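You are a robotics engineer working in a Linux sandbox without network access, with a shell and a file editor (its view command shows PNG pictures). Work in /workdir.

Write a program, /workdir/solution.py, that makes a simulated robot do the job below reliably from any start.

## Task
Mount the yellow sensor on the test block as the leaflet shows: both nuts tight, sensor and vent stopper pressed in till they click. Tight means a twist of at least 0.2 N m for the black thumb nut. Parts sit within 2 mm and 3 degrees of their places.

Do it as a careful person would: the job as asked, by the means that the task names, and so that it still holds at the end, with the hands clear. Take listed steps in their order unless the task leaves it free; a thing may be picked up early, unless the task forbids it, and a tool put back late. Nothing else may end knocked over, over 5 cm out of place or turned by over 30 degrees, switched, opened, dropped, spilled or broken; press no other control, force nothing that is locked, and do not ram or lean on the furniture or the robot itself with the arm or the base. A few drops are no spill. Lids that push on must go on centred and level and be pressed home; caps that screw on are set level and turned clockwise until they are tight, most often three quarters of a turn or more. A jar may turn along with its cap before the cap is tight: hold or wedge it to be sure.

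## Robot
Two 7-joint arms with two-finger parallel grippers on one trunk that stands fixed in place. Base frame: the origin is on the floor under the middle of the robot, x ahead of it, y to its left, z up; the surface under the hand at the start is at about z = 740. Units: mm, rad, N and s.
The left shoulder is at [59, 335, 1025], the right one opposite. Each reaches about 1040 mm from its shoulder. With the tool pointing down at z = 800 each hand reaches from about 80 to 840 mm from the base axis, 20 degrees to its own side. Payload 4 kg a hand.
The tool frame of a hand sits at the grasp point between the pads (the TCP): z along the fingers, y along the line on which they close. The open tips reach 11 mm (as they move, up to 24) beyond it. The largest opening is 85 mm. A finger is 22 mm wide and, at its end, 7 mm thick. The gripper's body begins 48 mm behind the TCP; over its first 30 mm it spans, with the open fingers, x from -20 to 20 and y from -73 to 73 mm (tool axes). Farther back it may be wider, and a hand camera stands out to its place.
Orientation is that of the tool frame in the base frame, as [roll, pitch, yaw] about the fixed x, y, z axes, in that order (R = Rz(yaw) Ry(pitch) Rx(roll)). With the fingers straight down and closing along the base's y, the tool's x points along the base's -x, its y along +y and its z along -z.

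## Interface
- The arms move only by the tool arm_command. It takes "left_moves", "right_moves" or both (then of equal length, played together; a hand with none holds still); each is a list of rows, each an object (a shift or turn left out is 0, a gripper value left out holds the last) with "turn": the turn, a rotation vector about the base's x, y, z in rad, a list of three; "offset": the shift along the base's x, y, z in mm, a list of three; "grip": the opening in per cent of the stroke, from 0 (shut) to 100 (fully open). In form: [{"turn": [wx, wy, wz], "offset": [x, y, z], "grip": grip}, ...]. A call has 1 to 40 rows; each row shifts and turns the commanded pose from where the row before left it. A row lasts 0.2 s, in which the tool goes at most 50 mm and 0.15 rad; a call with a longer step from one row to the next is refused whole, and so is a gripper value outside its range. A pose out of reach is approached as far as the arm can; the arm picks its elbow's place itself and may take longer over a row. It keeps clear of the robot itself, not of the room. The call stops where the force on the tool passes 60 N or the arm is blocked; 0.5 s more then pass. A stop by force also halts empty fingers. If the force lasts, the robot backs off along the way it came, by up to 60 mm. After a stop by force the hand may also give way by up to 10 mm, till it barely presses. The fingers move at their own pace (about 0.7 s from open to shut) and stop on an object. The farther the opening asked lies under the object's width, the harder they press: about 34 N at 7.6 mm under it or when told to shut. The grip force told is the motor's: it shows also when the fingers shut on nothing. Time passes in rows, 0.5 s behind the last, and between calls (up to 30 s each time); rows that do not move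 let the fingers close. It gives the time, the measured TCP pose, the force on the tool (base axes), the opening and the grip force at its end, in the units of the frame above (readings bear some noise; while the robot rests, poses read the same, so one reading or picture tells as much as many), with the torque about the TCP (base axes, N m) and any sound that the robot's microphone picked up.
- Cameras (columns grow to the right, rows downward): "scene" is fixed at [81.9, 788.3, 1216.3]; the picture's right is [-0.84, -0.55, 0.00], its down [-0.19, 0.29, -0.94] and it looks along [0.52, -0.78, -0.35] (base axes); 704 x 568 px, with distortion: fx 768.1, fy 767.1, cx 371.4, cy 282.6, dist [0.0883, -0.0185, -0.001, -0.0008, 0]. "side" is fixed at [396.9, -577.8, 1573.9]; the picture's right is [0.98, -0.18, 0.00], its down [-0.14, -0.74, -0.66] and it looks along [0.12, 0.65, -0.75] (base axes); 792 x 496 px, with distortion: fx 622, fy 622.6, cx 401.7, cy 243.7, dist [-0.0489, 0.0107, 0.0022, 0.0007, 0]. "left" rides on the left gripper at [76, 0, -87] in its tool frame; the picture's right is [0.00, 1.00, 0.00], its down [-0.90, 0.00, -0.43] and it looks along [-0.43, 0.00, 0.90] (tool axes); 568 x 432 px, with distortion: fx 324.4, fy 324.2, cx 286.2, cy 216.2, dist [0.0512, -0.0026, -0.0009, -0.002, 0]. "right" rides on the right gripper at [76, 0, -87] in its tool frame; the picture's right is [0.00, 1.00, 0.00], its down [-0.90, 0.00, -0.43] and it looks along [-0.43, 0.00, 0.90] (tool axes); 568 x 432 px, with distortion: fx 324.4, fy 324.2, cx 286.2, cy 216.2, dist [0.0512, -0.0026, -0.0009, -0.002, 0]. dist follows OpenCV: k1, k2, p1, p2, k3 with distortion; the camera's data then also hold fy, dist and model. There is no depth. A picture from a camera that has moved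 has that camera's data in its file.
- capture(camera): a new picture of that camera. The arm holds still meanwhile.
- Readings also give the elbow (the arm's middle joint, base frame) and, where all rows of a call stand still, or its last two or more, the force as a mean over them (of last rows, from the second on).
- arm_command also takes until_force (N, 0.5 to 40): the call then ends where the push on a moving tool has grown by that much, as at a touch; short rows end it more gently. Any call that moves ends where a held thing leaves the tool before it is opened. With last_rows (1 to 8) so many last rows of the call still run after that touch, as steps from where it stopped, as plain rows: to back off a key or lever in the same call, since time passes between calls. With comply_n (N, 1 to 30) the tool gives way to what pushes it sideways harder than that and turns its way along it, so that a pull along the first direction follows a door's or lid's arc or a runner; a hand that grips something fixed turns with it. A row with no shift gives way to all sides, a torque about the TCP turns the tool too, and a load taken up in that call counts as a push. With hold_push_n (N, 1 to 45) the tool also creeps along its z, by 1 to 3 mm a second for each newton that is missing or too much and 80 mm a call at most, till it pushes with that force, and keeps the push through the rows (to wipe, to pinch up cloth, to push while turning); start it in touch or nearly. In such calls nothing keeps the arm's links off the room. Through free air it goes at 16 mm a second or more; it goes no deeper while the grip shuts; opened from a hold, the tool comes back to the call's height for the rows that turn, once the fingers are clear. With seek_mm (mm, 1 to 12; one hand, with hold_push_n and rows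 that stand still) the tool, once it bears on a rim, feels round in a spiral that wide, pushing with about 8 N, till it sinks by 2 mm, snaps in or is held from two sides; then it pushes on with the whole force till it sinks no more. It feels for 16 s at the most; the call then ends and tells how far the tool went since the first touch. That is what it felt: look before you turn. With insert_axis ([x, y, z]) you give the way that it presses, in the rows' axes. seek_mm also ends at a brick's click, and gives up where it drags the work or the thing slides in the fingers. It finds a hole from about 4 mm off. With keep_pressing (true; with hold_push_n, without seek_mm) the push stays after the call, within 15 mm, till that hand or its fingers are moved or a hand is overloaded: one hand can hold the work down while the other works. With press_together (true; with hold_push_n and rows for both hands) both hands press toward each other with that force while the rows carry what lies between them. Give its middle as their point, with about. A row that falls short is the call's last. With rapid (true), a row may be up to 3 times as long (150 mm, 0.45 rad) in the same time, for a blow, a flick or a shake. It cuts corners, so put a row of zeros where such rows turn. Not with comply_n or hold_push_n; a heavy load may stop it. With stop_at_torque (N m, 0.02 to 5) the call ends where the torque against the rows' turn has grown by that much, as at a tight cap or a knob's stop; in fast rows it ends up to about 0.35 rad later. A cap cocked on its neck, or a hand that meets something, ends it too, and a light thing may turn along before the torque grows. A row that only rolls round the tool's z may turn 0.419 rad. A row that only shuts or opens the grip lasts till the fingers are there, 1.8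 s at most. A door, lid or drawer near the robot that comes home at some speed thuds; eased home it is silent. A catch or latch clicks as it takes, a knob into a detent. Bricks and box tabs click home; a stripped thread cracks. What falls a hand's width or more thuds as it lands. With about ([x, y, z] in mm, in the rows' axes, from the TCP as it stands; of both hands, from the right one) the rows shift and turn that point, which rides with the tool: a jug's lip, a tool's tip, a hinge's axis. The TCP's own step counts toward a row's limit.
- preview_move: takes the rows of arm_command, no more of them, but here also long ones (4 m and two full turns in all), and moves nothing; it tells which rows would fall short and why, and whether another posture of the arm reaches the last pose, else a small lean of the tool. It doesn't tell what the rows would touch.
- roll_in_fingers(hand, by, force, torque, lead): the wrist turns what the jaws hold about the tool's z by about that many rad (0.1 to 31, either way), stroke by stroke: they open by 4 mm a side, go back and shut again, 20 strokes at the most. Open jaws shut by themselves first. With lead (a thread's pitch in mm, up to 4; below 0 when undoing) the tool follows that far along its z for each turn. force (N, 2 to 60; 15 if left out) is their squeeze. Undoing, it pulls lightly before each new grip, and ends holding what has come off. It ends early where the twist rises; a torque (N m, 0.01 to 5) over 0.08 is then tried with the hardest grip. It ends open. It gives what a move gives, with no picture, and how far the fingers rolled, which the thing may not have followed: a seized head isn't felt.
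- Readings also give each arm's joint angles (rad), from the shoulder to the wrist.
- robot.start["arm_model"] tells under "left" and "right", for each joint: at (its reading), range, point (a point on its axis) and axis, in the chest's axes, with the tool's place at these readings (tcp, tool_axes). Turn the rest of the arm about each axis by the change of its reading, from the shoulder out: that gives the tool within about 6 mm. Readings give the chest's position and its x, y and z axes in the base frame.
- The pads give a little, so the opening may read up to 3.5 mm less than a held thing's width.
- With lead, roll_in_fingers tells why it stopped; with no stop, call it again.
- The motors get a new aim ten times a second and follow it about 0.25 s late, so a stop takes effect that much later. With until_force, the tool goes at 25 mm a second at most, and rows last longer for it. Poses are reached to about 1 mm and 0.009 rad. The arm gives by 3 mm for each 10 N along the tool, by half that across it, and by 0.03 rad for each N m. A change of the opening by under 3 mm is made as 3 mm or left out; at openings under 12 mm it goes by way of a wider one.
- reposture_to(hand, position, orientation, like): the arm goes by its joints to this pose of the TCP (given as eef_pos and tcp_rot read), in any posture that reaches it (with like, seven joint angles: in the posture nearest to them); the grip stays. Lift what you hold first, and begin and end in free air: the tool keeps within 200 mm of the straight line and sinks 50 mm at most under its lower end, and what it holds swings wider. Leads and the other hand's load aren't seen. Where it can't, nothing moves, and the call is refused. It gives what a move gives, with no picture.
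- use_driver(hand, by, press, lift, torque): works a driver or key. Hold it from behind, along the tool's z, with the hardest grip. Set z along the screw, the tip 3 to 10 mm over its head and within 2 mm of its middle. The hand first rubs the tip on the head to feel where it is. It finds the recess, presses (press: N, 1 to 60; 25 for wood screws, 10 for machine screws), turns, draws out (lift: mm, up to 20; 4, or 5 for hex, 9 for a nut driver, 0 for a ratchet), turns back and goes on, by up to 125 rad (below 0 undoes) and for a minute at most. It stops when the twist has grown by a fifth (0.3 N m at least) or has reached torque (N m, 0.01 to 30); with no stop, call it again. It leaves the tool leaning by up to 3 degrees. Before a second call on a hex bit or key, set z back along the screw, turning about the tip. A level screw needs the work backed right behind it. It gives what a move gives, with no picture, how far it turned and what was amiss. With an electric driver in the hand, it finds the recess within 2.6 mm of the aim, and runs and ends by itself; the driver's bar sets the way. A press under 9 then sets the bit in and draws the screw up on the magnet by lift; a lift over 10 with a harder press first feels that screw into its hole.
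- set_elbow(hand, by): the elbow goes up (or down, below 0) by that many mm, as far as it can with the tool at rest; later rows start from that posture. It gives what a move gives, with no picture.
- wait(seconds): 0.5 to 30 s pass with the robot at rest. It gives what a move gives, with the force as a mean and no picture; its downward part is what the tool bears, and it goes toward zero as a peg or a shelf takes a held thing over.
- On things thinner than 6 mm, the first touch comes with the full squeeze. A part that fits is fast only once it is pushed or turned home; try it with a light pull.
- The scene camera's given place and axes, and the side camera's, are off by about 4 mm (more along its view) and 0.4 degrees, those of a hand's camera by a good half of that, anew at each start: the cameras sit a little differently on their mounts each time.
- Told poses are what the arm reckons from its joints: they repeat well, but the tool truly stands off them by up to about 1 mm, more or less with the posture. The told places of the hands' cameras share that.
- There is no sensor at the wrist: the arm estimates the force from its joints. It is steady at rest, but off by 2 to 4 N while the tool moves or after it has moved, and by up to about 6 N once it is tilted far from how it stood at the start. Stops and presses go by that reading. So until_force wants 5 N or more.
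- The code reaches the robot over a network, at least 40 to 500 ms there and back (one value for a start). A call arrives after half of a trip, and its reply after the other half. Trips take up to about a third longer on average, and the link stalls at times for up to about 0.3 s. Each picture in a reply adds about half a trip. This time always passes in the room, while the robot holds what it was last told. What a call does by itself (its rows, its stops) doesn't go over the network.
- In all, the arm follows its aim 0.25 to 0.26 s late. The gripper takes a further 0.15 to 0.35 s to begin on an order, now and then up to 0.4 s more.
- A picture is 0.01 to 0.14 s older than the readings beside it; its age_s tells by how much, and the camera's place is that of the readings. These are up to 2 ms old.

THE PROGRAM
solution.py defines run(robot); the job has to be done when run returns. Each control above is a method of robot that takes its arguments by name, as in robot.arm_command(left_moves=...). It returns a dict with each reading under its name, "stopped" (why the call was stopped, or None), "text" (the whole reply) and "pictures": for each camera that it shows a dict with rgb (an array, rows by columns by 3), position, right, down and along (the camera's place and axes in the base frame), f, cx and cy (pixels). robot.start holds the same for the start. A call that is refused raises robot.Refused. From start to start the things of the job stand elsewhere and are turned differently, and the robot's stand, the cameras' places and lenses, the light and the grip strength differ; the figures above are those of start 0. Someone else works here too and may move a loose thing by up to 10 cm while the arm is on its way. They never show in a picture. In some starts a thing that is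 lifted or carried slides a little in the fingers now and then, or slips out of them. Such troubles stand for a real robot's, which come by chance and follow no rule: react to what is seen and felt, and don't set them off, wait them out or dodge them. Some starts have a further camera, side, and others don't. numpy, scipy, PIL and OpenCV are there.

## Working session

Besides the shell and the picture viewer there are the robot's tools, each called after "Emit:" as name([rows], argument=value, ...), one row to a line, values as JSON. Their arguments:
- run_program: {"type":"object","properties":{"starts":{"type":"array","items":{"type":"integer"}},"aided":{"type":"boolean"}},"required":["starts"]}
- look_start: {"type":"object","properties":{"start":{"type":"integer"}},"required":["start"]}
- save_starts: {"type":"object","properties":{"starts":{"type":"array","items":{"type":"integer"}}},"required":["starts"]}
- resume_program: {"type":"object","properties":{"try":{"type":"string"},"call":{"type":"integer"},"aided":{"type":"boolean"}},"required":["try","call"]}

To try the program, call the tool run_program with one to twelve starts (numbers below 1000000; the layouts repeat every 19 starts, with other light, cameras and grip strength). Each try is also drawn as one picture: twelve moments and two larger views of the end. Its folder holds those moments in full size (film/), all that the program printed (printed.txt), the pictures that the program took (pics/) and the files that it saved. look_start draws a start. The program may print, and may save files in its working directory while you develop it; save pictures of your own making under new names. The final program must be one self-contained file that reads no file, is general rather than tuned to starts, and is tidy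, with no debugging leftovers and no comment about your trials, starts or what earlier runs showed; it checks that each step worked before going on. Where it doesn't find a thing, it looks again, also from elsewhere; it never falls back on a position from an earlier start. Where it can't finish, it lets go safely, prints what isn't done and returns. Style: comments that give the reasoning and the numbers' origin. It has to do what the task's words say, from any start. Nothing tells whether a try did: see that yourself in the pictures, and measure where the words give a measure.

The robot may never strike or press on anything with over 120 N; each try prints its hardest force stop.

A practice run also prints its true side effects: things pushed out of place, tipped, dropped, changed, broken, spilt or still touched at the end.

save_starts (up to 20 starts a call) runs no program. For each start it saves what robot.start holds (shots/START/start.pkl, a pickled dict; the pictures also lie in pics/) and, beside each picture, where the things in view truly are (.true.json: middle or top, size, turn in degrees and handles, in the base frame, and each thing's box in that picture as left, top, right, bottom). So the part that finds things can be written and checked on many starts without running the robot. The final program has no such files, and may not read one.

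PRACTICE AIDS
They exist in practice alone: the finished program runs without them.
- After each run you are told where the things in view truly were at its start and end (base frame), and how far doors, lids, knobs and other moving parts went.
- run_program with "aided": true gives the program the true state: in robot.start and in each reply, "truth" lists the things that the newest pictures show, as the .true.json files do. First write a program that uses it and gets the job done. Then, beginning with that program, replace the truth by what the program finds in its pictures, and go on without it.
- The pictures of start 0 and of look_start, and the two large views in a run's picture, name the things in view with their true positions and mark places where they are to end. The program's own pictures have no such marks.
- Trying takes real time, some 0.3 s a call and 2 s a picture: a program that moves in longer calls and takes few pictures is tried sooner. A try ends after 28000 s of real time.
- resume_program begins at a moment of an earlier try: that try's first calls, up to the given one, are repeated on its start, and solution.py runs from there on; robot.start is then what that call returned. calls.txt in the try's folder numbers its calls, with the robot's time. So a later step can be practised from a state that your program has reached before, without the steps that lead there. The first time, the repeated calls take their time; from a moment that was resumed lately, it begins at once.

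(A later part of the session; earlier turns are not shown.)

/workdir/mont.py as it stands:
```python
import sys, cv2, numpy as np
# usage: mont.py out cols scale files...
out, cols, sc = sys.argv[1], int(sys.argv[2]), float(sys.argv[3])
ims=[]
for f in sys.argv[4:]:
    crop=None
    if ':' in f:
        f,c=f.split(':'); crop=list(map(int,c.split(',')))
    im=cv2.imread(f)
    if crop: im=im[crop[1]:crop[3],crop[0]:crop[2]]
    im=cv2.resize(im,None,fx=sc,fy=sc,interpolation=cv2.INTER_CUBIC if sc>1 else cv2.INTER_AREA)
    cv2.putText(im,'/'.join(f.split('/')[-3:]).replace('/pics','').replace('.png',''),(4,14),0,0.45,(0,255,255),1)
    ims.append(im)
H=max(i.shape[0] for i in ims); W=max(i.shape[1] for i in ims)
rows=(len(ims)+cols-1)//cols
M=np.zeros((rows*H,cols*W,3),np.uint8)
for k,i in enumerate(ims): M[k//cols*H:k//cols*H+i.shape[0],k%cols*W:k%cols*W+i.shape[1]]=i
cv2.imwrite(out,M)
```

```bash
cd /workdir && cat p3_hand.py p4_bench.py
```

```text
# ---------------------------------------------------------------------------- the arms

def tool_pose(at, yaw, lean=(0, 0, 0)):
    """The fingers turned from DOWN by yaw, then leant by a level rotation vector."""
    return frame(turn(lean) @ turn(yaw * UP) @ DOWN, at)


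def yaw_and_lean(pose):
    lean = unit(np.cross(-UP, pose[:3, 2])) * angle_between(-UP, pose[:3, 2])
    upright = turn(-lean) @ pose[:3, :3] @ DOWN.T
    return np.arctan2(upright[1, 0], upright[0, 0]), lean


def percent(opening):
    return float(np.clip(100 * opening / FULL_OPENING, 0, 100))


class Dropped(Exception):
    """The held thing has slipped out of the fingers."""


class Hand:
    """One arm with its gripper and camera."""

    def __init__(self, robot, side):
        self.robot, self.side = robot, side
        self.sign = 1 if side == 'left' else -1
        model = robot.start['arm_model'][side]
        shoulder, elbow, wrist = np.array(model['point'])[[1, 3, 5]]
        self.shoulder = shoulder + robot.start['chest position']
        self.links = norm(elbow - shoulder), norm(wrist - elbow), norm(model['tcp'] - wrist)
        self.roll_sign = -np.sign(np.array(model['tool_axes'])[2] @ model['axis'][6])
        self.mount_error = np.eye(4)            # of its camera, until calibrated
        self.block = None                       # the block as this arm's readings place it
        self.held = None                        # a Thing with its pose in the tool frame
        self.held_width = 0
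        self.note(robot.start)

    def note(self, reply, aim=None):
        """Take in the readings. Rows add to the commanded pose, from which the arm stands off
        by up to 0.7 mm, anew after each move; so the commanded pose is tracked, not the arm's."""
        self.pose = frame(Rotation.from_euler('xyz', reply[self.side + '_tcp_rot']).as_matrix(),
                          reply[self.side + '_eef_pos'])
        self.opening = reply[self.side + '_width']
        self.force = np.array(reply[self.side + '_contact_force'])
        self.joints = reply[self.side + '_joint angles']
        self.aim = self.pose
        if aim is not None:
            miss, twist = (self.pose - aim)[:3, 3], turn_of(self.pose @ inv(aim))
            if norm(miss) < 2.5 and norm(twist) < 0.02:
                self.aim = frame(turn(0.25 * twist) @ aim[:3, :3], aim[:3, 3] + 0.25 * miss)
        return reply

    def posture(self, pose):
        """For the elbow up: how far the wrist is from the shoulder, its bend and its roll."""
        upper, fore, hand = self.links
        span = pose[:3, 3] - hand * pose[:3, 2] - self.shoulder
        stretch, way = norm(span), unit(span)
        along = (upper ** 2 - fore ** 2 + stretch ** 2) / (2 * stretch)
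        elbow = along * way + np.sqrt(max(upper ** 2 - along ** 2, 0)) * unit(UP - way * way[2])
        x, y, z = unit(span - elbow) @ pose[:3, :3]
        return stretch, np.arccos(z), self.roll_sign * np.arctan2(y, x)

    def strain(self, pose):
        """0 for an easy pose, 1 and more for one that is out of reach or near a singular one."""
        stretch, bend, _ = self.posture(pose)
        straight = sum(self.links[:2])
        return max((stretch - straight + 50) / 41, (430 - stretch) / 80, (0.6 - bend) / 0.3, (bend - 1.7) / 0.25, 0)

    def path(self, start, goal, step, roll):
        """Poses from start to goal, at most step mm apart. The hand turns the way round that
        keeps the last joint, now at roll, between its stops. Returns the joint's new angle, too."""
        (yaw0, lean0), (yaw1, lean1) = yaw_and_lean(start), yaw_and_lean(goal)
        ways = []
        for spin in wrap(yaw1 - yaw0) + np.array([0, 2 * np.pi, -2 * np.pi]):
            count = int(max(norm((goal - start)[:3, 3]) / step, (abs(spin) + norm(lean1 - lean0)) / 0.14)) + 1
            poses = [tool_pose((start + share * (goal - start))[:3, 3], yaw0 + share * spin, lean0 + share * (lean1 - lean0))
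                     for share in np.linspace(0, 1, count + 1)]
            rolls = np.unwrap([roll] + [self.posture(pose)[2] for pose in poses])
            ways.append((abs(rolls[-1]) + 0.08 * abs(spin), poses[1:], rolls[-1]))
        return min(ways, key=lambda way: way[0])[1:]

    def rows(self, poses):
        return [{'offset': (b - a)[:3, 3].tolist(), 'turn': turn_of(b @ inv(a)).tolist()}
                for a, b in zip([self.aim] + poses, poses)]

    def command(self, rows, aim=None, **options):
        reply = self.note(self.robot.arm_command(**{self.side + '_moves': rows}, **options), aim)
        if self.held and ('left the tool' in (reply['stopped'] or '') or self.opening < self.held_width - 4):
            raise Dropped
        return reply

    def move(self, *goals, step=35, grip=None, **options):
        """Straight to each goal in turn. Tells why it was stopped, if it was."""
        poses, roll = [], self.joints[6]
        for start, goal in zip((self.aim,) + goals, goals):
            leg, roll = self.path(start, goal, step, roll)
            poses += leg
        for first in range(0, len(poses), 40):
            some = poses[first:first + 40]
            rows = self.rows(some)
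            if grip is not None:
                rows[0]['grip'] = percent(grip)
            stopped = self.command(rows, some[-1], **options)['stopped']
            if stopped:
                self.aim = self.pose
                return stopped
        return None

    def grip(self, opening):
        return self.command([{'grip': percent(opening)}], self.aim)

    def look(self):
        return View(self.robot.capture(camera=self.side)['pictures'][self.side], self.opening, self.mount_error)


# ---------------------------------------------------------------------------- the bench

class Trouble(Exception):
    """A step that can't be done."""


WANTED = {STAND: 1, SENSOR: 1, RING: 1, FLANGE: 1, CLAMP: 2, STOPPER: 1, NUT: 2}
HOVER = 70.0        # this far over a thing, the hand's camera has it in the middle of its picture


def camera_at(point, distance, yaw, lean=(0, 0, 0)):
    """The tool's pose that puts the point in the middle of its picture."""
    axes = tool_pose((0, 0, 0), yaw, lean)[:3, :3]
    return frame(axes, point - axes @ apply(CAMERA_MOUNT, (0, 0, distance)))


Hold = collections.namedtuple('Hold', 'pose width opening points cost seats')


def holds(shape, *grips):
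    """The ways to hold a thing; a Hold's pose is the thing's in the tool frame.

    A grip is (yaw, width, middle, low) on the thing at rest with yaw 0: the pads close on that
    middle, their lowest corner `low` over the table. The first grip suits the thing's seat.
    A second one, by its ends, and holds that lean or are off the pads' middle, are for things
    that lie far out or in a tight spot.
    """
    found = []
    for rank, (yaw, width, middle, low) in enumerate(grips):
        opening = min(width + 8, FULL_OPENING)
        points = np.vstack([finger_points(opening), HAND_POINTS])
        for side, lean, roll, aside in itertools.product(
                (0,) if shape.symmetric and not shape.lying else (0, np.pi), np.arange(-4, 5) * 0.13,
                (0, 0.14, -0.14) if shape.lying and rank == 0 else (0,), (0, 6, -6)):
            axes = turn((yaw + side) * UP) @ DOWN @ turn([roll, 0, 0]) @ turn([0, lean, 0])
            sag = 10 * abs(axes[2, 0]) - aside * axes[2, 0] + (opening / 2 + 7) * abs(axes[2, 1])
            depth = (middle[2] - low - sag) / -axes[2, 2]           # of the tips beyond the middle
            pose = inv(frame(axes, middle + axes @ [aside, 0, depth - tip_length(width)])) @ shape.resting((0, 0), 0, 0)
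            # Upright things are set in place straight. A lying one is taken with a lean toward
            # its top, so that the hand is 30 degrees over the level, camera up, when it stands.
            seats = pose[2, 2] < -0.45 and pose[0, 2] > 0 if shape.lying else lean == 0
            if depth > 2:
                found.append(Hold(pose, width, opening, points, abs(lean) + 3 * abs(roll) + abs(aside) / 15 + 0.7 * rank,
                                  seats and rank == roll == aside == 0))
    return found


HOLDS = {RING: holds(RING, (0, 50.6, (0, 0, 5), 1.5)),
         FLANGE: holds(FLANGE, (0, 22.8, (0, 0, 22), 13)),
         CLAMP: holds(CLAMP, (0, 30, (-2, 0, 12), 4), (np.pi / 2, 33.5, (0.75, 0, 13), 4)),
         NUT: holds(NUT, (0, 25.6, (0, 0, 11), 5)),
         SENSOR: holds(SENSOR, (0, 32, (2, 0, 16.2), 4), (np.pi / 2, 79.7, (-5, 0, 16.2), 4)),
         STOPPER: holds(STOPPER, (0, 17.8, (2, 0, 9), 1.5), (np.pi / 2, 28, (-6, 0, 9), 2))}
Plan = collections.namedtuple('Plan', 'cost hand hold pick place stage', defaults=[None])
RELAY = 1.5         # the cost of putting a thing down on the way; a pose at the arm's limit costs 1


class Bench:
    """What is known of the bench, and the ways of the hands over it."""

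    def __init__(self, robot):
        self.robot = robot
        self.hands = [Hand(robot, side) for side in ('left', 'right')]
        self.block = None
        self.loose = []                         # on the table
        self.mounted = []                       # on the block, with poses in the block's frame
        self.bare = np.zeros(MAP.shape[:2], bool)
        self.seen = np.zeros(MAP.shape[:2], bool)
        self.clutter = np.zeros(MAP.shape[:2])  # the height of whatever else stands there

    def block_of(self, hand):
        return hand.block or self.block

    def table(self, hand):
        return self.block_of(hand).pose[2, 3] - BLOCK.rest if self.block else TABLE

    def fixed(self, hand):
        block = self.block_of(hand)
        return [block] + [Thing(thing.shape, block.pose @ thing.pose) for thing in self.mounted] if block else []

    # ------------------------------------------------------------------------ moving about

    def park(self, hand):
        """Out to its own side, beyond the other hand's work."""
        goal = tool_pose((380, hand.sign * 480, 1020), hand.sign * np.pi / 2)
        if norm((hand.pose - goal)[:3, 3]) > 5:
            self.fly(hand, goal)

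    def travel(self, hand, goal, opening=None):
        self.park(self.hands[1 - self.hands.index(hand)])
        self.fly(hand, goal, opening)

    def fly(self, hand, goal, opening=None):
        """Up, across and down, with the hand and what it holds 20 mm over all things near the way."""
        points = np.vstack([finger_points(hand.opening), finger_points(opening or hand.opening), HAND_POINTS]
                           + ([hand.held.cloud] if hand.held else []))
        things, lift = self.fixed(hand) + self.loose, 0
        way = hand.path(hand.aim, goal, 35, hand.joints[6])[0]
        for pose in [hand.aim] + way:
            placed = apply(pose, points)
            for thing in things:
                top = thing.cloud[:, 2].max()
                over = placed[thing.distance(np.c_[placed[:, :2], np.full(len(placed), thing.middle[2])]) < 30]
                if len(over):
                    lift = max(lift, top + 20 - over[:, 2].min() + pose[2, 3])
        corners = [shifted(pose, (lift - pose[2, 3]) * UP) for pose in (hand.aim, goal) if lift > pose[2, 3] + 1]
        stopped = hand.move(*corners, goal, grip=opening)
        if stopped:
            say('fly stopped', stopped)  #DEV
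        return stopped

    # ------------------------------------------------------------------------ looking

    def count(self, shape):
        held = [hand.held for hand in self.hands if hand.held]
        return sum(thing.shape is shape for thing in self.loose + self.mounted + held)

    def study(self, hand, view, close=True):
        """Enter what the picture shows. A close one also corrects, or strikes out, known things."""
        table = self.table(hand)
        held = [Thing(hand.held.shape, view.tool @ hand.held.pose)] if hand.held else []
        for thing in list(self.loose) if close else ():
            others = thing.near(self.fixed(hand) + self.loose + held, 150)
            plain = len(view.visible_wires(thing, others)) > 0.4 * len(thing.shape.wires)
            if plain and norm(thing.middle - view.camera[:3, 3]) < 270 and view.shows(thing.cloud).mean() > 0.9:
                level = shifted(thing.pose, (table + thing.shape.rest - thing.pose[2, 3]) * UP)
                guesses = [nudged(Thing(thing.shape, level), np.r_[0, 0, 0, 0, 0, a]) for a in (0, 0.06, -0.06)]
                fitted = settle(view, guesses, 5, others)
                if fitted.support < 0.6 or norm(fitted.middle - thing.middle) > 2.5: say('  refit', thing.shape.name, round(fitted.support, 2), fitted.middle - thing.middle)  #DEV
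                thing.pose, thing.support = fitted.pose, fitted.support
                if fitted.support < SURE - 0.1:
                    self.loose.remove(thing)
        for shape, wanted in WANTED.items():
            if not close or self.count(shape) < wanted:
                found = detect(view, shape, table, self.fixed(hand) + self.loose + held)
                for thing in found * close: say('  found', shape.name, thing.middle, round(thing.support, 2))  #DEV
                self.loose += found
        bare, shown = from_above(view, (view.colours['table'] & (view.clear > 0), view.clear), table)
        self.bare |= bare > 0.5
        self.seen |= shown > 0.5

    def weed(self):
        """Keep the best of each kind, as many as the leaflet lists, and map the rest as clutter.
        Its height is unknown: take it to rise at 55 degrees from its rim, as the leaflet does."""
        for thing in sorted(self.loose, key=lambda thing: thing.support):
            if self.count(thing.shape) > WANTED[thing.shape]:
                self.loose.remove(thing)
        covered = self.seen & ~self.bare
        for thing in [self.block] + self.loose:
            covered &= thing.distance(np.dstack([MAP, np.full(covered.shape, TABLE + 8)])) > 25
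        covered = cv2.morphologyEx(covered.astype(np.uint8), cv2.MORPH_OPEN, np.ones((7, 7), np.uint8))
        self.clutter = covered * (20 + 1.43 * CELL * cv2.distanceTransform(covered, cv2.DIST_L2, 3))

    def survey(self):
        """Three pictures a hand; each takes in about 600 mm of x and 250 mm of y."""
        views = []
        for hand in self.hands:
            for y in (330, 150, -30):
                self.travel(hand, tool_pose((600, hand.sign * y, 1000), hand.sign * np.pi / 2))
                views.append((hand, hand.look()))
        for hand, view in views:
            for block in detect(view, BLOCK, TABLE, []):
                if not self.block or block.support > self.block.support:
                    self.block = block
        if not self.block:
            raise Trouble('the test block was not found')
        for hand in self.hands[::-1]:
            self.calibrate(hand)
        for hand, view in views:
            view.camera = view.told @ hand.mount_error
            self.study(hand, view, close=False)
        self.weed()

    def calibrate(self, hand):
        """Find how the camera sits on this hand, and the block's place by this arm's readings,
        from the open pads and from views of the bare block that differ as much as may be."""
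        leans = [0.3 * np.array([np.cos(a), np.sin(a), 0]) for a in np.arange(8) * np.pi / 4]
        poses = [camera_at(self.block.middle, distance, yaw, lean * scale) for yaw in np.arange(8) * np.pi / 4
                 for lean in leans for distance, scale in ((220, 1), (260, 1.7))]
        poses = [pose for pose in poses if hand.strain(pose) < 0.7 and abs(hand.posture(pose)[2]) < 2.8
                 and angle_between((pose @ CAMERA_MOUNT)[:3, 2], -UP) < 0.75]
        chosen = poses[:1]
        while 0 < len(chosen) < 4:
            chosen.append(max(poses, key=lambda pose: min(
                norm(turn_of(pose @ inv(other))) + 2 * angle_between(pose[:3, 2], other[:3, 2]) for other in chosen)))
        views = []
        for pose in sorted(chosen, key=lambda pose: abs(hand.posture(pose)[2] - hand.joints[6])):
            self.travel(hand, pose)
            views.append(hand.look())
        if not views:
            return

        def mounted(view, mount, x):
            return view.told @ mount @ frame(turn(x[3:6]), x[:3])

        # The pads first, as they are found from far off; then all together.
        slack = [1.5, 1.5, 2.6, 0.004, 0.004, 0.004]
        x, _ = solve(lambda x: [(view, mounted(view, np.eye(4), x), Thing(OPEN_PADS, view.tool), ()) for view in views],
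                     slack, (12, 8, 4, 2))
        mount = frame(turn(x[3:]), x[:3])
        views[0].camera = views[0].told @ mount
        block = settle(views[0], [self.block], 8, ())

        def scene(x):
            return [row for k, view in enumerate(views) for row in (
                (view, mounted(view, mount, x), Thing(OPEN_PADS, view.tool), ()),
                (view, shifted(mounted(view, mount, x), x[12 + 3 * k:15 + 3 * k]), nudged(block, x[6:12]), ()))]

        x, support = solve(scene, slack + [3, 3, 3, 0.002, 0.002, 0.02] + [0.2] * 3 * len(views), (6, 4, 3, 2, 2))
        say(hand.side, 'calibrated', support, x[:3], x[3:6] * 1e3, 'block', nudged(block, x[6:12]).middle)  #DEV
        if support > SURE:
            hand.mount_error = mount @ frame(turn(x[3:6]), x[:3])
            hand.block = self.block = nudged(block, x[6:12])

    # ------------------------------------------------------------------------ choosing grasps

    def clearance(self, hand, pose, hold, things):
        """The least gap between the hand and these things, the clutter and (tips aside) the table."""
        points = apply(pose, hold.points)
        cells = np.clip(((points[:, :2] - MAP[0, 0]) / CELL).astype(int), 0, np.array(MAP.shape[:2]) - 1)
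        clutter = self.clutter[cells[:, 0], cells[:, 1]]
        gaps = (points[:, 2] - self.table(hand) - clutter)[(clutter > 0) | (hold.points[:, 2] < -25)]
        return min([gaps.min()] + [thing.distance(points).min() for thing in things])

    def best_pose(self, hand, thing, hold, things):
        """The hand's easiest pose with that hold on the thing, and its cost (inf if there is none)."""
        options = []
        for spin in np.arange(24 if thing.shape.symmetric and thing.pose[2, 2] > 0.9 else 1) * np.pi / 12:
            pose = thing.pose @ frame(turn(spin * UP)) @ inv(hold.pose)
            strain = max(hand.strain(pose), hand.strain(shifted(pose, HOVER * UP)))
            if strain < 1:
                roll = hand.posture(pose)[2]
                options.append((strain ** 2 + max(abs(roll) - 2.5, 0) + 0.03 * abs(roll - hand.joints[6]), pose))
        best, things = (np.inf, None), thing.near(things, 170)
        for cost, pose in sorted(options, key=lambda option: option[0]):
            if cost < best[0]:
                gap = self.clearance(hand, pose, hold, things)
                cost += max(8 - gap, 0) ** 2 / 20 + (np.inf if gap < 0 else 0)
                best = min(best, (cost, pose), key=lambda option: option[0])
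        return best

    def stages(self, thing):
        """Bare spots in easy reach at which to put a thing down for a better hold, best first."""
        room = CELL * cv2.distanceTransform(self.bare.astype(np.uint8), cv2.DIST_L2, 3)
        spots = []
        for cell in itertools.product(range(60, 150, 15), range(150, 480, 20)):
            place = np.r_[MAP[cell], TABLE + 10]
            gap = min([room[cell]] + [other.distance(place) for other in self.loose if other is not thing])
            if gap > 45:
                spots.append((max(100 - gap, 0) / 30 + norm(place - thing.middle) / 1000, place))
        return sorted(spots, key=lambda spot: spot[0])

    def plan(self, thing, seat):
        """Which hand takes the thing, how, and where to: to its seat (in the block's frame) if one
        hold serves both ends well, else to a stage from which one does. None if there is no way."""
        shape = thing.shape
        others = self.fixed(self.hands[0]) + [other for other in self.loose if other is not thing]
        picks, seats, plans = [], [], []
        for hand, hold in itertools.product(self.hands, HOLDS[shape]):
            cost, pick = self.best_pose(hand, thing, hold, others)
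            cost += hold.cost + 0.15 * (norm(hand.pose[:3, 3] - thing.middle) > 150)
            if cost < np.inf:
                picks.append(Plan(cost, hand, hold, pick, None))
            if hold.seats and hand.block and seat is not None:
                more, place = self.best_pose(hand, Thing(shape, shifted(hand.block.pose @ seat, 4 * UP)), hold, others)
                if more < np.inf:
                    seats.append(Plan(more + hold.cost, hand, hold, None, place))
                    if cost < np.inf:
                        plans.append(Plan(cost + more, hand, hold, pick, place))
        if not picks or (seat is not None and not seats):
            return None
        picks.sort(key=lambda plan: plan.cost)
        for extra, spot in self.stages(thing)[:25]:
            if any(plan.cost < RELAY + extra + picks[0].cost + min((way.cost for way in seats), default=0) + 0.3 for plan in plans):
                break
            for yaw in np.arange(1 if shape.symmetric and not shape.lying else 12) * np.pi / 6:
                staged = Thing(shape, shape.resting(spot, yaw, TABLE))
                onward = min((way.cost + self.best_pose(way.hand, staged, way.hold, others)[0] for way in seats), default=0)
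                for way in picks[:6] if onward < np.inf else ():
                    more, place = self.best_pose(way.hand, staged, way.hold, others)
                    if more < np.inf:
                        plans.append(way._replace(cost=way.cost + RELAY + extra + more + onward, place=place, stage=staged))
        return min(plans, key=lambda plan: plan.cost, default=None)
```

```bash
cd /workdir && cat p5_job.py dev.py build.py lib.py off.py t_plan.py t_det0.py; ls runs
```

```text
# ---------------------------------------------------------------------------- the job

def seat_at(xy, z, yaw=0.0):
    return frame(turn(yaw * UP), (*xy, z))


class Job(Bench):

    # ------------------------------------------------------------------------ fetching

    def viewpoint(self, hand, point, yaw, distance=180):
        """A pose in reach, leaning as little as may be, from which the camera looks at the point."""
        outward = np.cross(unit((point - hand.shoulder) * (1, 1, 0)), UP)
        poses = [camera_at(point, distance, yaw, k * 0.13 * outward) for k in range(6)]
        return min(poses, key=lambda pose: 5 * max(hand.strain(pose) - 0.8, 0) + angle_between(pose[:3, 2], -UP))

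    def search(self, shape, near):
        """Look over the bench from two sides, outward from where the thing may be, till one is found."""
        wanted = self.count(shape) + 1
        stations = sorted(([x, y, TABLE] for x in (440, 600, 760) for y in (-330, -110, 110, 330)),
                          key=lambda station: norm(station - near))
        for side, point in [(1, near), (-1, near)] + list(itertools.product((1, -1), stations)):
            hand = self.hands[int(point[1] < 0)]
            self.travel(hand, self.viewpoint(hand, np.array(point), side * hand.sign * np.pi / 2, 280), FULL_OPENING)
            self.study(hand, hand.look())
            if self.count(shape) >= wanted:
                return
        raise Trouble(f'the {shape.name} was not found')

    def fetch(self, shape, seat):
        """Take a thing of that shape with a hold that suits the seat; return the plan for it."""
        looked = None
        for _ in range(14):
            if not any(thing.shape is shape for thing in self.loose):
                self.search(shape, self.last_seen)
            things = sorted([thing for thing in self.loose if thing.shape is shape], key=lambda thing: -thing.support)
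            # If there is no room for the fingers, a part that lies in the way is moved first.
            choices = [(thing, seat) for thing in things] \
                + [(other, None) for other in things[0].near(self.loose, 45) if other.shape is not STAND]
            thing, plan = next(((thing, plan) for thing, to in choices if (plan := self.plan(thing, to))), (None, None))
            if not plan:
                raise Trouble(f'the {shape.name} lies where no hand can take it')
            hand, self.last_seen = plan.hand, thing.middle
            if not looked or looked[0] is not hand or norm(looked[1] - thing.middle) > 30:
                self.travel(hand, self.viewpoint(hand, thing.middle, yaw_and_lean(plan.pick)[0]), FULL_OPENING)
                looked = hand, thing.middle
                self.study(hand, hand.look())
                continue
            say(thing.shape.name, hand.side, round(plan.cost, 2), thing.middle, round(thing.support, 2), 'stage', plan.stage and plan.stage.middle[:2], np.array(hand.posture(plan.pick)))  #DEV
            looked = None
            if self.pick(plan, thing):
                if not plan.stage:
                    return plan
                self.put_down(plan)
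        raise Trouble(f'the {shape.name} could not be picked up')

    def pick(self, plan, thing):
        hand, hold = plan.hand, plan.hold
        self.travel(hand, shifted(plan.pick, 32 * UP), hold.opening)
        stopped = hand.move(plan.pick, step=4, until_force=10)
        if not stopped:
            hand.grip(hold.width - 9)
            if abs(hand.opening - hold.width + 1) < 3.5:
                self.loose.remove(thing)
                hand.held, hand.held_width = Thing(thing.shape, hold.pose), hand.opening
                hand.move(shifted(plan.pick, 8 * UP), step=4)
                return True
            hand.grip(hold.opening)
        say('  PICK FAILED', stopped, hand.opening, (hand.pose - plan.pick)[:3, 3], tru(thing.shape))  #DEV
        hand.move(shifted(hand.aim, 40 * UP))
        return False

    def in_hand(self, hand, view):
        """Fit the held thing, which can have slid and turned between the pads."""
        held = Thing(hand.held.shape, view.tool @ hand.held.pose)
        fitted = fit(view, held, [2, 0.3, 2, 0.01, 0.04, 0.01], view.tool[:3, :3], (), (6, 4, 3, 2, 2))
        free = fitted  #DEV
        if norm(turn_of(fitted.pose @ inv(held.pose))) < 0.04:
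            fitted = fit(view, Thing(held.shape, shifted(held.pose, fitted.middle - held.middle)),
                         [1, 0.2, 1, 0.002, 0.003, 0.003], view.tool[:3, :3], (), (3, 2, 2))
        pose = inv(view.tool) @ fitted.pose
        say('  in hand', round(fitted.support, 2), (fitted.middle - held.middle) @ view.tool[:3, :3], 'free', round(free.support, 2), np.degrees(turn_of(inv(view.tool) @ free.pose @ inv(hand.held.pose)))[1].round(1), 'w', hand.opening, 'true', true_err(fitted))  #DEV
        hand.held = Thing(held.shape, pose, fitted.support)

    def aim_for(self, hand, target, planned):
        """The tool's pose that brings the held thing to the target, as near to the planned as may be."""
        if hand.held.shape.symmetric:
            (a, b), (c, d) = (inv(target) @ planned @ hand.held.pose)[:2, :2]
            target = target @ frame(turn(np.arctan2(c - b, a + d) * UP))
        return target @ inv(hand.held.pose)

    def let_go(self, hand):
        hand.held = None
        hand.grip(hand.held_width + 10)
        hand.move(shifted(hand.aim, 20 * UP), step=10)

    def put_down(self, plan):
        hand = plan.hand
        self.travel(hand, shifted(plan.place, 25 * UP))
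        self.in_hand(hand, hand.look())
        goal = self.aim_for(hand, shifted(plan.stage.pose, (self.table(hand) - TABLE) * UP), plan.place)
        hand.move(shifted(goal, 8 * UP))
        hand.move(shifted(goal, -1 * UP), step=2, until_force=8)
        self.let_go(hand)
        self.loose.append(plan.stage)

    def recover(self):
        """After a thing has slipped out: back off, and note where it was lost."""
        hand = next(hand for hand in self.hands if hand.held)
        self.last_seen = np.r_[apply(hand.pose, hand.held.middle)[:2], TABLE]
        say('DROPPED', hand.held.shape.name, apply(hand.pose, hand.held.middle), 'block', self.block.middle[:2].round(), tru(hand.held.shape))  #DEV
        shape, hand.held = hand.held.shape, None
        hand.move(shifted(hand.pose, 50 * UP))
        self.travel(hand, self.viewpoint(hand, self.last_seen, yaw_and_lean(hand.pose)[0], 240), FULL_OPENING)
        self.study(hand, hand.look())
        say('  then', tru(shape))  #DEV

    # ------------------------------------------------------------------------ seating

    def block_in(self, hand, view, things):
        """The block as this very picture has it: the arm's readings are off by up to 1 mm, by posture."""
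        block = fit(view, hand.block, [0.7, 0.7, 0.3, 1e-4, 1e-4, 0.002], others=things + self.fixed(hand)[1:])
        return block if block.support > SURE else hand.block

    def insert(self, plan, seat, entry, slack):
        """Lower the held thing until it is within slack of its seat, which it begins to enter at
        the height entry. If it bears on a rim, feel for the hole; failing that, look again."""
        hand = plan.hand
        for _ in range(3):
            self.travel(hand, shifted(self.aim_for(hand, hand.block.pose @ seat, plan.place), (entry + 12) * UP))
            view = hand.look()
            self.in_hand(hand, view)
            block = self.block_in(hand, view, [Thing(hand.held.shape, view.tool @ hand.held.pose)])
            goal = self.aim_for(hand, block.pose @ seat, plan.place)
            hand.move(shifted(goal, (entry + 3) * UP), step=10)
            hand.move(shifted(goal, -2 * UP), step=2, until_force=8)
            short, before = (hand.pose - goal)[2, 3], np.inf
            say('  lowered', (hand.pose - goal)[:3, 3], hand.force)  #DEV
            while slack < short < min(before - 1.5, entry + 4):
                reply = hand.command([{}] * 5, hold_push_n=10, seek_mm=3, insert_axis=[0, 0, -1])
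                short, before = (hand.pose - goal)[2, 3], short
                say('  seek', (hand.pose - goal)[:3, 3], hand.force, (reply['stopped'] or '')[30:70])  #DEV
            if short <= slack:
                return True
            hand.move(shifted(hand.pose, (entry + 12 - short) * UP), step=4)
        return False

    def sits(self, hand, shape, seat, height=2.0):
        """Look whether the thing is in its place."""
        self.travel(hand, self.viewpoint(hand, apply(hand.block.pose @ seat, shape.middle), yaw_and_lean(hand.pose)[0]), FULL_OPENING)
        view = hand.look()
        guess = Thing(shape, hand.block.pose @ seat)
        block = self.block_in(hand, view, [guess])
        thing = fit(view, Thing(shape, block.pose @ seat), [1.5, 1.5, 1, 0.02, 0.02, 0.1], others=self.fixed(hand), reaches=(5, 4, 3, 2, 2))
        miss = inv(seat) @ inv(block.pose) @ thing.pose
        twist = turn_of(miss) * (1, 1, not shape.symmetric)
        say('  sits', round(thing.support, 2), miss[:3, 3], np.degrees(twist), tru(shape))  #DEV
        return thing.support > 0.45 and norm(miss[:2, 3]) < 2 and abs(miss[2, 3]) < height and norm(twist) < np.radians(3)

    def mount(self, shape, seat, entry, slack, fasten=None):
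        for _ in range(6):
            try:
                plan = self.fetch(shape, seat)
                hand = plan.hand
                if not self.insert(plan, seat, entry, slack):
                    raise Trouble(f'the {shape.name} does not go in')
            except Dropped:
                self.recover()
                continue
            if fasten:
                return fasten(hand, shape, seat)
            self.let_go(hand)
            if not self.sits(hand, shape, seat):
                say('NOT SEATED')  #DEV
            self.mounted.append(Thing(shape, seat))
            return

    def tighten(self, hand, shape, start):
        hand.held, rolled = None, 0
        axis = frame(tool_pose((0, 0, 0), yaw_and_lean(hand.pose)[0])[:3, :3], hand.pose[:3, 3])
        for call in range(7):
            reply = hand.note(self.robot.roll_in_fingers(hand=hand.side, by=31, force=15, torque=0.35, lead=1.0))
            rolled += reply['fingers rolled']
            say('  rolled', reply['fingers rolled'], (reply['stopped'] or '')[:30], (hand.pose - axis)[:3, 3], reply.get('heard'), tru(shape))  #DEV
            if 'twist' in (reply['stopped'] or '') and reply['fingers rolled'] < 0.3:
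                break
            height = hand.block.pose[2, 3] + 30 + tip_length(25.6)
            hand.move(tool_pose((*hand.pose[:2, 3], height), yaw_and_lean(hand.pose)[0]), step=4)
        hand.move(shifted(hand.aim, 20 * UP), step=10)
        seat = shifted(start, -7 * UP)
        if not self.sits(hand, shape, seat):
            say('NOT SEATED')  #DEV
        self.mounted.append(Thing(shape, seat))

    def press(self, hand, shape, seat):
        self.let_go(hand)
        if not self.sits(hand, shape, shifted(seat, UP), 3):
            say('NOT SEATED')  #DEV
        self.mounted.append(Thing(shape, seat))
        top = apply(hand.block.pose @ seat, (0, 0, shape.wires[:, 2].max() + tip_length(0)))
        poses = [(other, tool_pose(top, yaw)) for other in self.hands if other.block for yaw in np.arange(12) * np.pi / 6]
        hand, pose = min(poses, key=lambda way: way[0].strain(way[1]) ** 2 + 0.2 * (way[0] is not hand)
                         + 0.05 * abs(way[0].posture(way[1])[2] - way[0].joints[6])
                         + max(20 - min(thing.distance(apply(way[1], HAND_POINTS)).min() for thing in self.fixed(hand)), 0))
        pose = shifted(pose, apply(hand.block.pose @ seat, (0, 0, shape.wires[:, 2].max() + tip_length(0))) - top)
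        self.travel(hand, shifted(pose, 25 * UP), 0)
        hand.move(shifted(pose, 5 * UP), step=10)
        for force in (10, 24, 32, 40):
            reply = hand.command([{}] * 8, hold_push_n=force)
            say('  press', force, reply.get('heard'), (hand.pose - pose)[:3, 3], hand.force, tru(shape))  #DEV
            if 'snap' in str(reply.get('heard')):
                break
        hand.move(shifted(hand.pose, 30 * UP), step=10)


def run(robot):
    job = Job(robot)
    job.last_seen = np.array([600, 0, TABLE])
    try:
        job.survey()
        job.mount(RING, seat_at(PORT, -3.3), 3, 3.5)
        job.mount(FLANGE, seat_at(PORT, 4), 3, 1.5)
        for stud, yaw in zip(STUDS, (-np.pi / 2, np.pi / 2)):
            job.mount(CLAMP, seat_at(stud, 0, yaw), 30, 2)
        for stud in STUDS:
            job.mount(NUT, seat_at(stud, 25), 5, 1.5, job.tighten)
        job.mount(SENSOR, seat_at(PORT, 34), 16, 4, job.press)
        job.mount(STOPPER, seat_at(VENT, 0), 12, 5, job.press)
    except Trouble as trouble:
        print('Not done:', trouble)
    for hand in job.hands:
        job.park(hand)


# ---- development hook (not part of the final program)
import pickle as _pk, time as _tm, os as _os
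np.set_printoptions(suppress=True, precision=2, linewidth=170)
class _Rec:
    def __init__(s, robot, replay=None, upto=0):
        s._r, s.log, s.replay, s.upto = robot, [], replay, upto
        s.Refused = robot.Refused
        s.start = _unpack(replay[0][2]) if replay else robot.start
        s.log.append(('start', {}, _pack(s.start))); s.n = 0; s.last = s.start
    def __getattr__(s, name):
        def call(**k):
            s.n += 1
            if s.replay and s.n <= s.upto:
                assert s.replay[s.n][0] == name, (s.n, name, s.replay[s.n][0])
                r = _unpack(s.replay[s.n][2])
            else:
                r = getattr(s._r, name)(**k)
            s.log.append((name, k, _pack(r))); s.last = r
            return r
        return call
def _pack(r):
    r = dict(r)
    r['pictures'] = {c: dict(p, rgb=cv2.imencode('.png', p['rgb'])[1]) for c, p in r.get('pictures', {}).items()}
    return r
def _unpack(r):
    r = dict(r)
    r['pictures'] = {c: dict(p, rgb=cv2.imdecode(p['rgb'], 1)) for c, p in r.get('pictures', {}).items()}
    return r
def say(*a):
    if REC.n >= REC.upto:
        print(f'[{REC.n}]', *a, file=open('trace.txt', 'a'))
        if str(a[0]).strip()[:4].isupper(): print(f'[{REC.n}]', *a)
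def tru(shape):
    return ' '.join('(%.0f,%.0f,%.0f y%.0f t%.0f)' % (*t['centre'], t['yaw'], t['tilt']) for t in REC.last.get('truth', []) if shape.name in t['name'])
def true_err(thing):
    c = apply(thing.pose, {RING: (0, 0, 5), FLANGE: (0, 0, 15), CLAMP: (5.75, 0, 9), NUT: (0, 0, 8), SENSOR: (0, 0, 24), STOPPER: (0, 0, 2)}[thing.shape])
    e = [c - t['centre'] for t in REC.last.get('truth', []) if thing.shape.name in t['name']]
    return min(e, key=norm).round(1) if e else None
_run = run
def run(robot):
    global REC
    cv2.setNumThreads(1)
    REC = _Rec(robot, _pk.load(open(REPLAY, 'rb')) if REPLAY else None, UPTO)
    t0 = _tm.process_time()
    try:
        _run(REC)
    finally:
        _pk.dump(REC.log, open('log.pkl', 'wb'))
        print('cpu', round(_tm.process_time() - t0), 'calls', REC.n)
# usage: build.py [final] | [job=FILE] [replay=RUN:CALL]
import sys
a=dict(x.split('=') if '=' in x else (x,1) for x in sys.argv[1:])
parts=['p1_model.py','p2_vision.py','p3_hand.py']+a.get('job','p4_bench.py,p5_job.py').split(',')
s=''.join(open(p).read() for p in parts)
if 'final' in a:
    s=''.join(l for l in s.splitlines(True) if not l.rstrip().endswith('#DEV'))
else:
    r,n=(a['replay'].split(':') if 'replay' in a else (None,0))
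    s+=f"\nREPLAY={repr('/workdir/runs/'+r+'/log.pkl') if r else None}; UPTO={n}\n"+open('dev.py').read()
open(a.get('out','solution.py'),'w').write(s)
exec(open('/workdir/p1_model.py').read()+open('/workdir/p2_vision.py').read()+open('/workdir/p3_hand.py').read())
import pickle,json,sys,time,glob
cv2.setNumThreads(1)
np.set_printoptions(suppress=True,precision=2,linewidth=170)
def unpack(r):
    r=dict(r); r['pictures']={c:dict(p,rgb=cv2.imdecode(p['rgb'],1)) for c,p in r.get('pictures',{}).items()}; return r
def load(run): return pickle.load(open(f'/workdir/runs/{run}/log.pkl','rb'))
def draw(v,things,sc=3,crop=None,gamma=0.7,others=()):
    im=(255*(v.rgb[...,::-1]/255)**gamma).astype(np.uint8)
    im=cv2.resize(im,None,fx=sc,fy=sc,interpolation=cv2.INTER_CUBIC)
    for t in things:
        w=v.visible_wires(t,others)
        if len(w)==0: continue
        for p in v.project(v.outline(w,t.pose)[0]):
            cv2.circle(im,(int((p[0]+.5)*sc),int((p[1]+.5)*sc)),1,(255,0,255),-1)
    if crop: im=im[crop[1]*sc:crop[3]*sc,crop[0]*sc:crop[2]*sc]
    return im
# offline replay of a run's log through that run's own solution (or the current one); collects fit() calls
import sys,pickle,io,contextlib
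def replay(run,src=None,upto=None,hook=None,quiet=True):
    code=open(src or f'/workdir/runs/{run}/solution.py').read()
    G={'__name__':'sol'}; exec(code,G)
    log=pickle.load(open(f'/workdir/runs/{run}/log.pkl','rb'))
    class End(BaseException): pass
    class R:
        class Refused(Exception): pass
        def __getattr__(s,n): raise End
    G['REC']=G['_Rec'](R(),log,upto or len(log)-1)
    if not quiet: G['say']=lambda *a: print(f"[{G['REC'].n}]",*a)
    else: G['say']=lambda *a: None
    if hook: hook(G)
    try: G['_run'](G['REC'])
    except End: pass
    return G
def collect(run):
    F=[]
    def hook(G):
        f0=G['fit']
        def fit(view,thing,*a,**k):
            r=f0(view,thing,*a,**k); F.append((G['REC'].n,view,view.camera.copy(),r)); return r
        G['fit']=fit
    G=replay(run,hook=hook); return G,F
exec(open('lib.py').read()); exec(open('p4_bench.py').read())
from truth_all import truth
def say(*a): print(*a)
N={'centring ring':RING,'adapter flange':FLANGE,'claw clamp':CLAMP,'black thumb nut':NUT,'yellow sensor':SENSOR,'vent stopper':STOPPER,'sensor stand':STAND}
ST={1:(770,190),5:(770,140),10:(695,215),12:(720,190),15:(720,190),16:(720,190),17:(815,194),18:(770,190)}
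def seat(xy,z,yaw=0): return frame(turn(yaw*UP),(*xy,z))
for s in map(int,sys.argv[1:]):
    class R: start=pickle.load(open(f'shots/{s}/start.pkl','rb'))
    b=Bench(R); T=[t for t in truth(s) if t['name'] in N]
    if s in ST: T.append(dict(name='sensor stand',centre=[*ST[s],0],yaw=-90))
    for t in T:
        sh=N[t['name']]; yaw=np.radians(t['yaw']+(180 if sh is CLAMP else 90 if sh is STAND else 0)); c=np.array(t['centre'][:2],float)
        if sh.lying: c+=(5 if sh is SENSOR else 6)*np.array([np.cos(yaw),np.sin(yaw)])
        b.loose.append(Thing(sh,sh.resting(c,yaw,740)))
        if sh is STAND: b.block=Thing(BLOCK,frame(np.eye(3),(*(c-(140,125)),774)))
    for h in b.hands: h.block=b.block
    P=np.dstack([MAP,np.full(MAP.shape[:2],745)])
    b.bare=(b.block.distance(P)>0)&(MAP[...,0]>300)&(np.abs(MAP[...,1])<450)
    out=[];t0=time.time()
    for sh,se in ((RING,seat(PORT,-2.2)),(FLANGE,seat(PORT,5.3)),(CLAMP,seat(STUDS[0],0,-np.pi/2)),(CLAMP,seat(STUDS[1],0,np.pi/2)),(NUT,seat(STUDS[0],28)),(NUT,seat(STUDS[1],28)),(SENSOR,seat(PORT,35.3)),(STOPPER,seat(VENT,2))):
        th=[t for t in b.loose if t.shape is sh][0]; o=sh.name.split()[1][:3]+':'
        for k in range(3):
            p=b.plan(th,se)
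            if not p: o+='NONE'; break
            o+=f'{p.hand.side[0]}{p.cost:.1f}'
            if not p.stage: break
            th.pose=p.stage.pose; o+='>'
        b.loose.remove(th); b.mounted.append(Thing(sh,shifted(se,-10*UP) if sh is NUT else se)); out.append(o)
    print(s,f'{time.time()-t0:.0f}s',' '.join(out))
exec(open('p1_model.py').read()+open('p2_vision.py').read())
import pickle,json,sys,time
cv2.setNumThreads(1)
np.set_printoptions(suppress=True,linewidth=170)
N={'centring ring':RING,'adapter flange':FLANGE,'claw clamp':CLAMP,'black thumb nut':NUT,'yellow sensor':SENSOR,'vent stopper':STOPPER,'sensor stand':STAND}
for s in map(int,sys.argv[1:]):
    st=pickle.load(open(f'shots/{s}/start.pkl','rb'))
    for h in ('left','right'):
        t0=time.time()
        v=View(st['pictures'][h],85,np.eye(4)); known=[]
        tr=json.load(open(f'shots/{s}/pics/000_{h}.true.json'))['things']
        out=[];ok=0
        for sh in (BLOCK,STAND,SENSOR,RING,FLANGE,CLAMP,STOPPER,NUT):
            f=detect(v,sh,TABLE,known); known+=f
            for t in f:
                c=[a for a in tr if N.get(a['name']) is sh and norm(a['centre'][:2]-t.middle[:2])<15]
                ax=t.pose[:3,2 if sh.lying else 0]; yaw=np.degrees(np.arctan2(ax[1],ax[0]))
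                if sh is BLOCK: out.append(f'B{yaw:.0f}/{t.support:.2f}')
                elif c:
                    c[0]['ok']=1; ok+=1
                    d=(yaw-c[0]['yaw']+180*(sh is not CLAMP))%360-180
                    if sh in(CLAMP,SENSOR,STOPPER) and abs(d)>15: out.append(f"yaw-{sh.name.split()[1]}{d:.0f}")
                else: out.append(f'FALSE-{sh.name.split()[1]}{t.middle[:2].round()}{t.support:.2f}')
        out+=['-'+a['name'].split()[-1] for a in tr if 'ok' not in a and a['name'] in N and v.shows(np.array(a['centre'])+np.array([[25,0,0],[-25,0,0],[0,25,0],[0,-25,0]])).all()]
        print(s,h[0],f'{time.time()-t0:.0f}s',ok,' '.join(out))
002_start0
003_start0
003_start13
004_start0
005_start13
005_start4
006_start0
006_start13
007_start14
008_start14
009_start14
010_start14
011_start14
012_start14
013_start15
014_start15
015_start0
015_start1
015_start2
015_start3
```

```bash
cd /workdir && ls runs/015_start3 runs/015_start3/pics; cat runs/015_start0/trace.txt | cut -c1-220 | head -120
```

```text
runs/015_start3:
calls.txt
film
film.png
log.pkl
pics
printed.txt
solution.py

runs/015_start3/pics:
000_left.json
000_left.png
000_right.json
000_right.png
000_scene.json
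000_scene.png
000_side.json
000_side.png
004_left.json
004_left.png
006_left.json
006_left.png
009_left.json
009_left.png
013_right.json
013_right.png
015_right.json
015_right.png
017_right.json
017_right.png
[22] right calibrated 0.8544422366332122 [-0.14 -0.12  0.  ] [-1.83  0.99 -0.4 ] block [629.01 115.34 774.2 ]
[31] left calibrated 0.819660762513917 [0.1  0.12 0.01] [ 1.15 -0.75  0.22] block [630.9  114.8  775.22]
[33] centring ring left 0.85 [493.1   48.73 748.19] 0.7 stage None [522.19   0.73  -0.  ]
[39]   in hand 0.5 [-0.72  0.01  1.52] free 0.55 2.3 w 49.7 true [ 0.7 -0.6  0.6]
[41]   lowered [-0.44 -0.17  0.79] [-3.3 -0.6  4.4]
[45]   sits 0.74 [ 0.06  0.03 -1.26] [-0.18 -0.5   0.  ] (631,130,776 y-57 t0)
[47] adapter flange left 0.01 [674.45 326.28 747.26] 0.86 stage None [618.62   1.     0.25]
[53]   in hand 0.73 [-1.33  0.    0.44] free 0.79 1.4 w 22.8 true [ 0.8 -0.3  0.6]
[55]   lowered [ 0.61 -0.1  -0.7 ] [ 1.4 -0.4  1.2]
[59]   sits 0.7 [ 1.18  0.03 -0.44] [0.02 0.06 0.  ] (631,130,793 y-177 t0)
[61] claw clamp left 0.22 [418.84 -35.07 756.22] 0.92 stage None [520.19   0.73   0.93]
[66] DROPPED claw clamp [428.16 -25.7  844.4 ] block [631. 115.] (358,-29,758 y-66 t127) (766,5,749 y-40 t0)
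[69]   found claw clamp [374.28 -20.76 756.22] 0.67
[69]   then (373,-19,749 y-64 t180) (766,5,749 y-40 t0)
[71] claw clamp left 2.41 [767.25   3.57 756.22] 0.94 stage [ 530. -120.] [665.01   0.74   0.42]
[77]   in hand 0.95 [-1.36  0.01  0.17] free 0.95 0.7 w 29.9 true [ 0.7 -0.2  0.4]
[83] claw clamp left 0.22 [ 531.4  -120.44  756.21] 0.93 stage None [659.8    1.12   0.8 ]
[89]   in hand 0.74 [-0.45  0.04  0.42] free 0.74 0.3 w 29.9 true [ 0.9 -0.4  0.7]
[91]   lowered [-0.47  0.29  9.75] [0.2 0.5 1. ]
[92]   seek [-1.27 -0.21 -0.55] [0.7 1.3 0.4] it sank and bears again, or is held from
[96]   sits 0.96 [-0.08 -0.55 -0.46] [ 0.04  0.18 -0.34] (373,-19,749 y-64 t180) (629,167,783 y90 t0)
[98] claw clamp left 0.17 [374.25 -20.38 756.23] 0.67 stage None [480.02   0.64   0.28]
[103] DROPPED claw clamp [448.35  12.93 843.4 ] block [631. 115.] (370,-172,751 y-139 t6) (629,167,783 y90 t0)
[106]   then (372,-174,749 y-137 t0) (629,167,783 y90 t0)
[110]   found claw clamp [ 371.92 -173.78  756.21] 0.9
[112] claw clamp left 0.16 [ 371.69 -175.22  756.22] 0.93 stage None [601.28   0.94  -1.77]
[118]   in hand 0.72 [-1.05 -0.05  0.89] free 0.78 1.5 w 29.9 true [ 1.2 -1.4  0.8]
[120]   lowered [-0.39 -0.62  9.06] [ 0.2 -1.3 -0.6]
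[121]   seek [-1.69 -0.32 -0.44] [ 2.1 -0.8  1.1] it sank and bears again, or is held from
[125]   sits 0.95 [-0.03  0.57 -1.06] [-0.04 -0.47 -0.34] (629,95,783 y-90 t0) (629,167,783 y90 t0)
[128] thumb nut right 1.97 [ 770.95 -254.01  752.2 ] 0.76 stage [ 530. -160.] [679.97   1.08   0.46]
[133] DROPPED thumb nut [ 530.01 -160.52  776.25] block [631. 115.] (754,-143,748 y97 t0) (590,-185,748 y-44 t0)
[136]   found thumb nut [ 589.27 -184.56  752.19] 0.81
[136]   then (754,-143,748 y97 t0) (590,-185,748 y-44 t0)
[138] thumb nut right 1.62 [ 589.4  -184.44  752.2 ] 0.74 stage [ 530. -160.] [554.24   0.81   0.77]
[144]   in hand 0.67 [-0.33 -0.08 -0.34] free 0.67 -0.2 w 25.3 true [-1.2 -0.5 -0.1]
[151]   refit thumb nut 0.59 [ 2.47 -0.33  1.21]
[154] thumb nut right 1.98 [ 753.09 -142.78  752.2 ] 0.75 stage [470. -40.] [680.34   1.07   0.15]
[158]   PICK FAILED None 33.6 [-0.15  0.24 -0.74] (726,-228,748 y94 t0) (532,-160,748 y-46 t0)
[161]   refit thumb nut 0.11 [ 5.63  5.12 -0.  ]
[161]   found thumb nut [ 724.82 -228.38  752.2 ] 0.77
[163] thumb nut right 2.1 [ 725.21 -227.65  752.19] 0.77 stage [ 440. -240.] [671.53   1.15   1.61]
[169]   in hand 0.73 [-0.74 -0.12  0.09] free 0.73 0.6 w 26.0 true [-0.5 -0.7  0.6]
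[176]   refit thumb nut 0.52 [ 1.78 -0.37  1.21]
[178] thumb nut left 0.08 [ 532.72 -160.22  753.21] 0.66 stage None [687.56   1.23   1.63]
[184]   in hand 0.66 [-1.14 -0.04  1.51] free 0.65 0.1 w 26.0 true [1.6 0.7 0. ]
[186]   lowered [ 0.06 -0.19  2.05] [-2.   0.3  5.4]
[187]   seek [-0.54  0.61 -3.45] [-1.   0.7  0.9] it sank and bears again, or is held from
[188]   rolled 14.312  [ 0.2  0.1 -1.1] None (441,-240,748 y45 t0) (630,172,804 y-105 t0)
[190]   rolled 12.566  [ 0.6  0.8 -0.6] None (441,-240,748 y45 t0) (630,172,802 y-100 t0)
[192]   rolled 11.554 the twist at the wrist rose to [-0.1  0.3  1.3] None (441,-240,748 y45 t0) (630,172,800 y-40 t0)
[194]   rolled 0.035 the twist at the wrist rose to [-0.2  0.1  2.4] None (441,-240,748 y45 t0) (630,172,800 y-44 t0)
[197]   sits 0.73 [-0.14 -0.02 -0.69] [-0.35 -0.32  0.  ] (441,-240,748 y45 t0) (630,172,800 y-44 t0)
[199] thumb nut left 0.18 [ 441.78 -240.47  753.21] 0.61 stage None [693.41   1.26   0.47]
[205]   in hand 0.55 [-1.49  0.02  1.66] free 0.58 1.3 w 26.0 true [-0.2  0.4 -0.7]
[207]   lowered [ 0.34 -0.99  2.83] [-1.9 -0.1  7.1]
[208]   seek [-2.16  1.51 -3.37] [ 1.5 -1.6  0.3] it sank and bears again, or is held from
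[209]   rolled 15.359  [-0.4  0.2 -2.1] None (630,88,804 y-72 t0) (630,172,800 y-44 t0)
[211]   rolled 15.708  [ 0.5 -0.8 -0.8] None (630,88,801 y112 t0) (630,172,800 y-44 t0)
[213]   rolled 6.946 the twist at the wrist rose to [ 0.3 -0.6  1.2] None (630,88,800 y54 t0) (630,172,800 y-44 t0)
[215]   rolled 0.035 the twist at the wrist rose to [ 0.1 -0.6  1.5] None (630,88,800 y54 t0) (630,172,800 y-44 t0)
[218]   sits 0.65 [-0.17  0.07 -0.69] [-0.58 -0.47  0.  ] (630,88,800 y54 t0) (630,172,800 y-44 t0)
[220] yellow sensor left 0.57 [506.73 145.37 757.41] 0.64 stage None [615.     1.37   0.45]
[226]   in hand 0.7 [ 0.07 -0.06  0.58] free 0.72 -0.4 w 32.0 true [ 0.9 -0.8  1.6]
[228]   lowered [-0.07  0.27  0.42] [0.4 0.1 6.1]
[232]   sits 0.77 [ 0.71 -0.19 -0.14] [-0.24  0.1  -0.  ] (631,130,833 y74 t0)
[235]   press 10 None [ 0.41 -0.47  0.68] [-0.2  0.1  9.6] (631,130,833 y74 t0)
[236]   press 24 snap [ 1.31 -0.37 -0.62] [-5.4  3.  24.9] (631,130,832 y73 t2)
[239]   refit vent stopper 0.54 [ 0.09 -0.47  0.  ]
[239] vent stopper left 1.81 [517.37 207.42 750.21] 0.54 stage None [468.51   0.77   0.8 ]
[245]   in hand 0.86 [ 1.66  0.06 -1.14] free 0.88 0.8 w 17.7 true [ 0.2 -1.1  1.8]
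[247]   lowered [-0.29 -1.04  7.83] [-2.5 -1.6  2.9]
[248]   seek [-2.69  0.86  1.43] [ 3.  -4.8 10.6] 
[252]   sits 0.84 [-0.29  0.19 -0.12] [ 0.04 -0.37  0.  ] (630,39,777 y-148 t0)
[255]   press 10 None [ 1.44 -0.52  0.43] [-1.4  0.8 11.1] (630,38,777 y-148 t1)
[256]   press 24 snap [ 1.24 -0.92 -0.77] [-6.8  3.3 24.2] (630,38,776 y-147 t1)
```

```bash
cd /workdir && python3 mont.py v/a.png 3 0.8 runs/015_start3/pics/00[1-9]*.png runs/015_start3/pics/01*.png 2>&1 | tail -3
```

```text
(no output)
```

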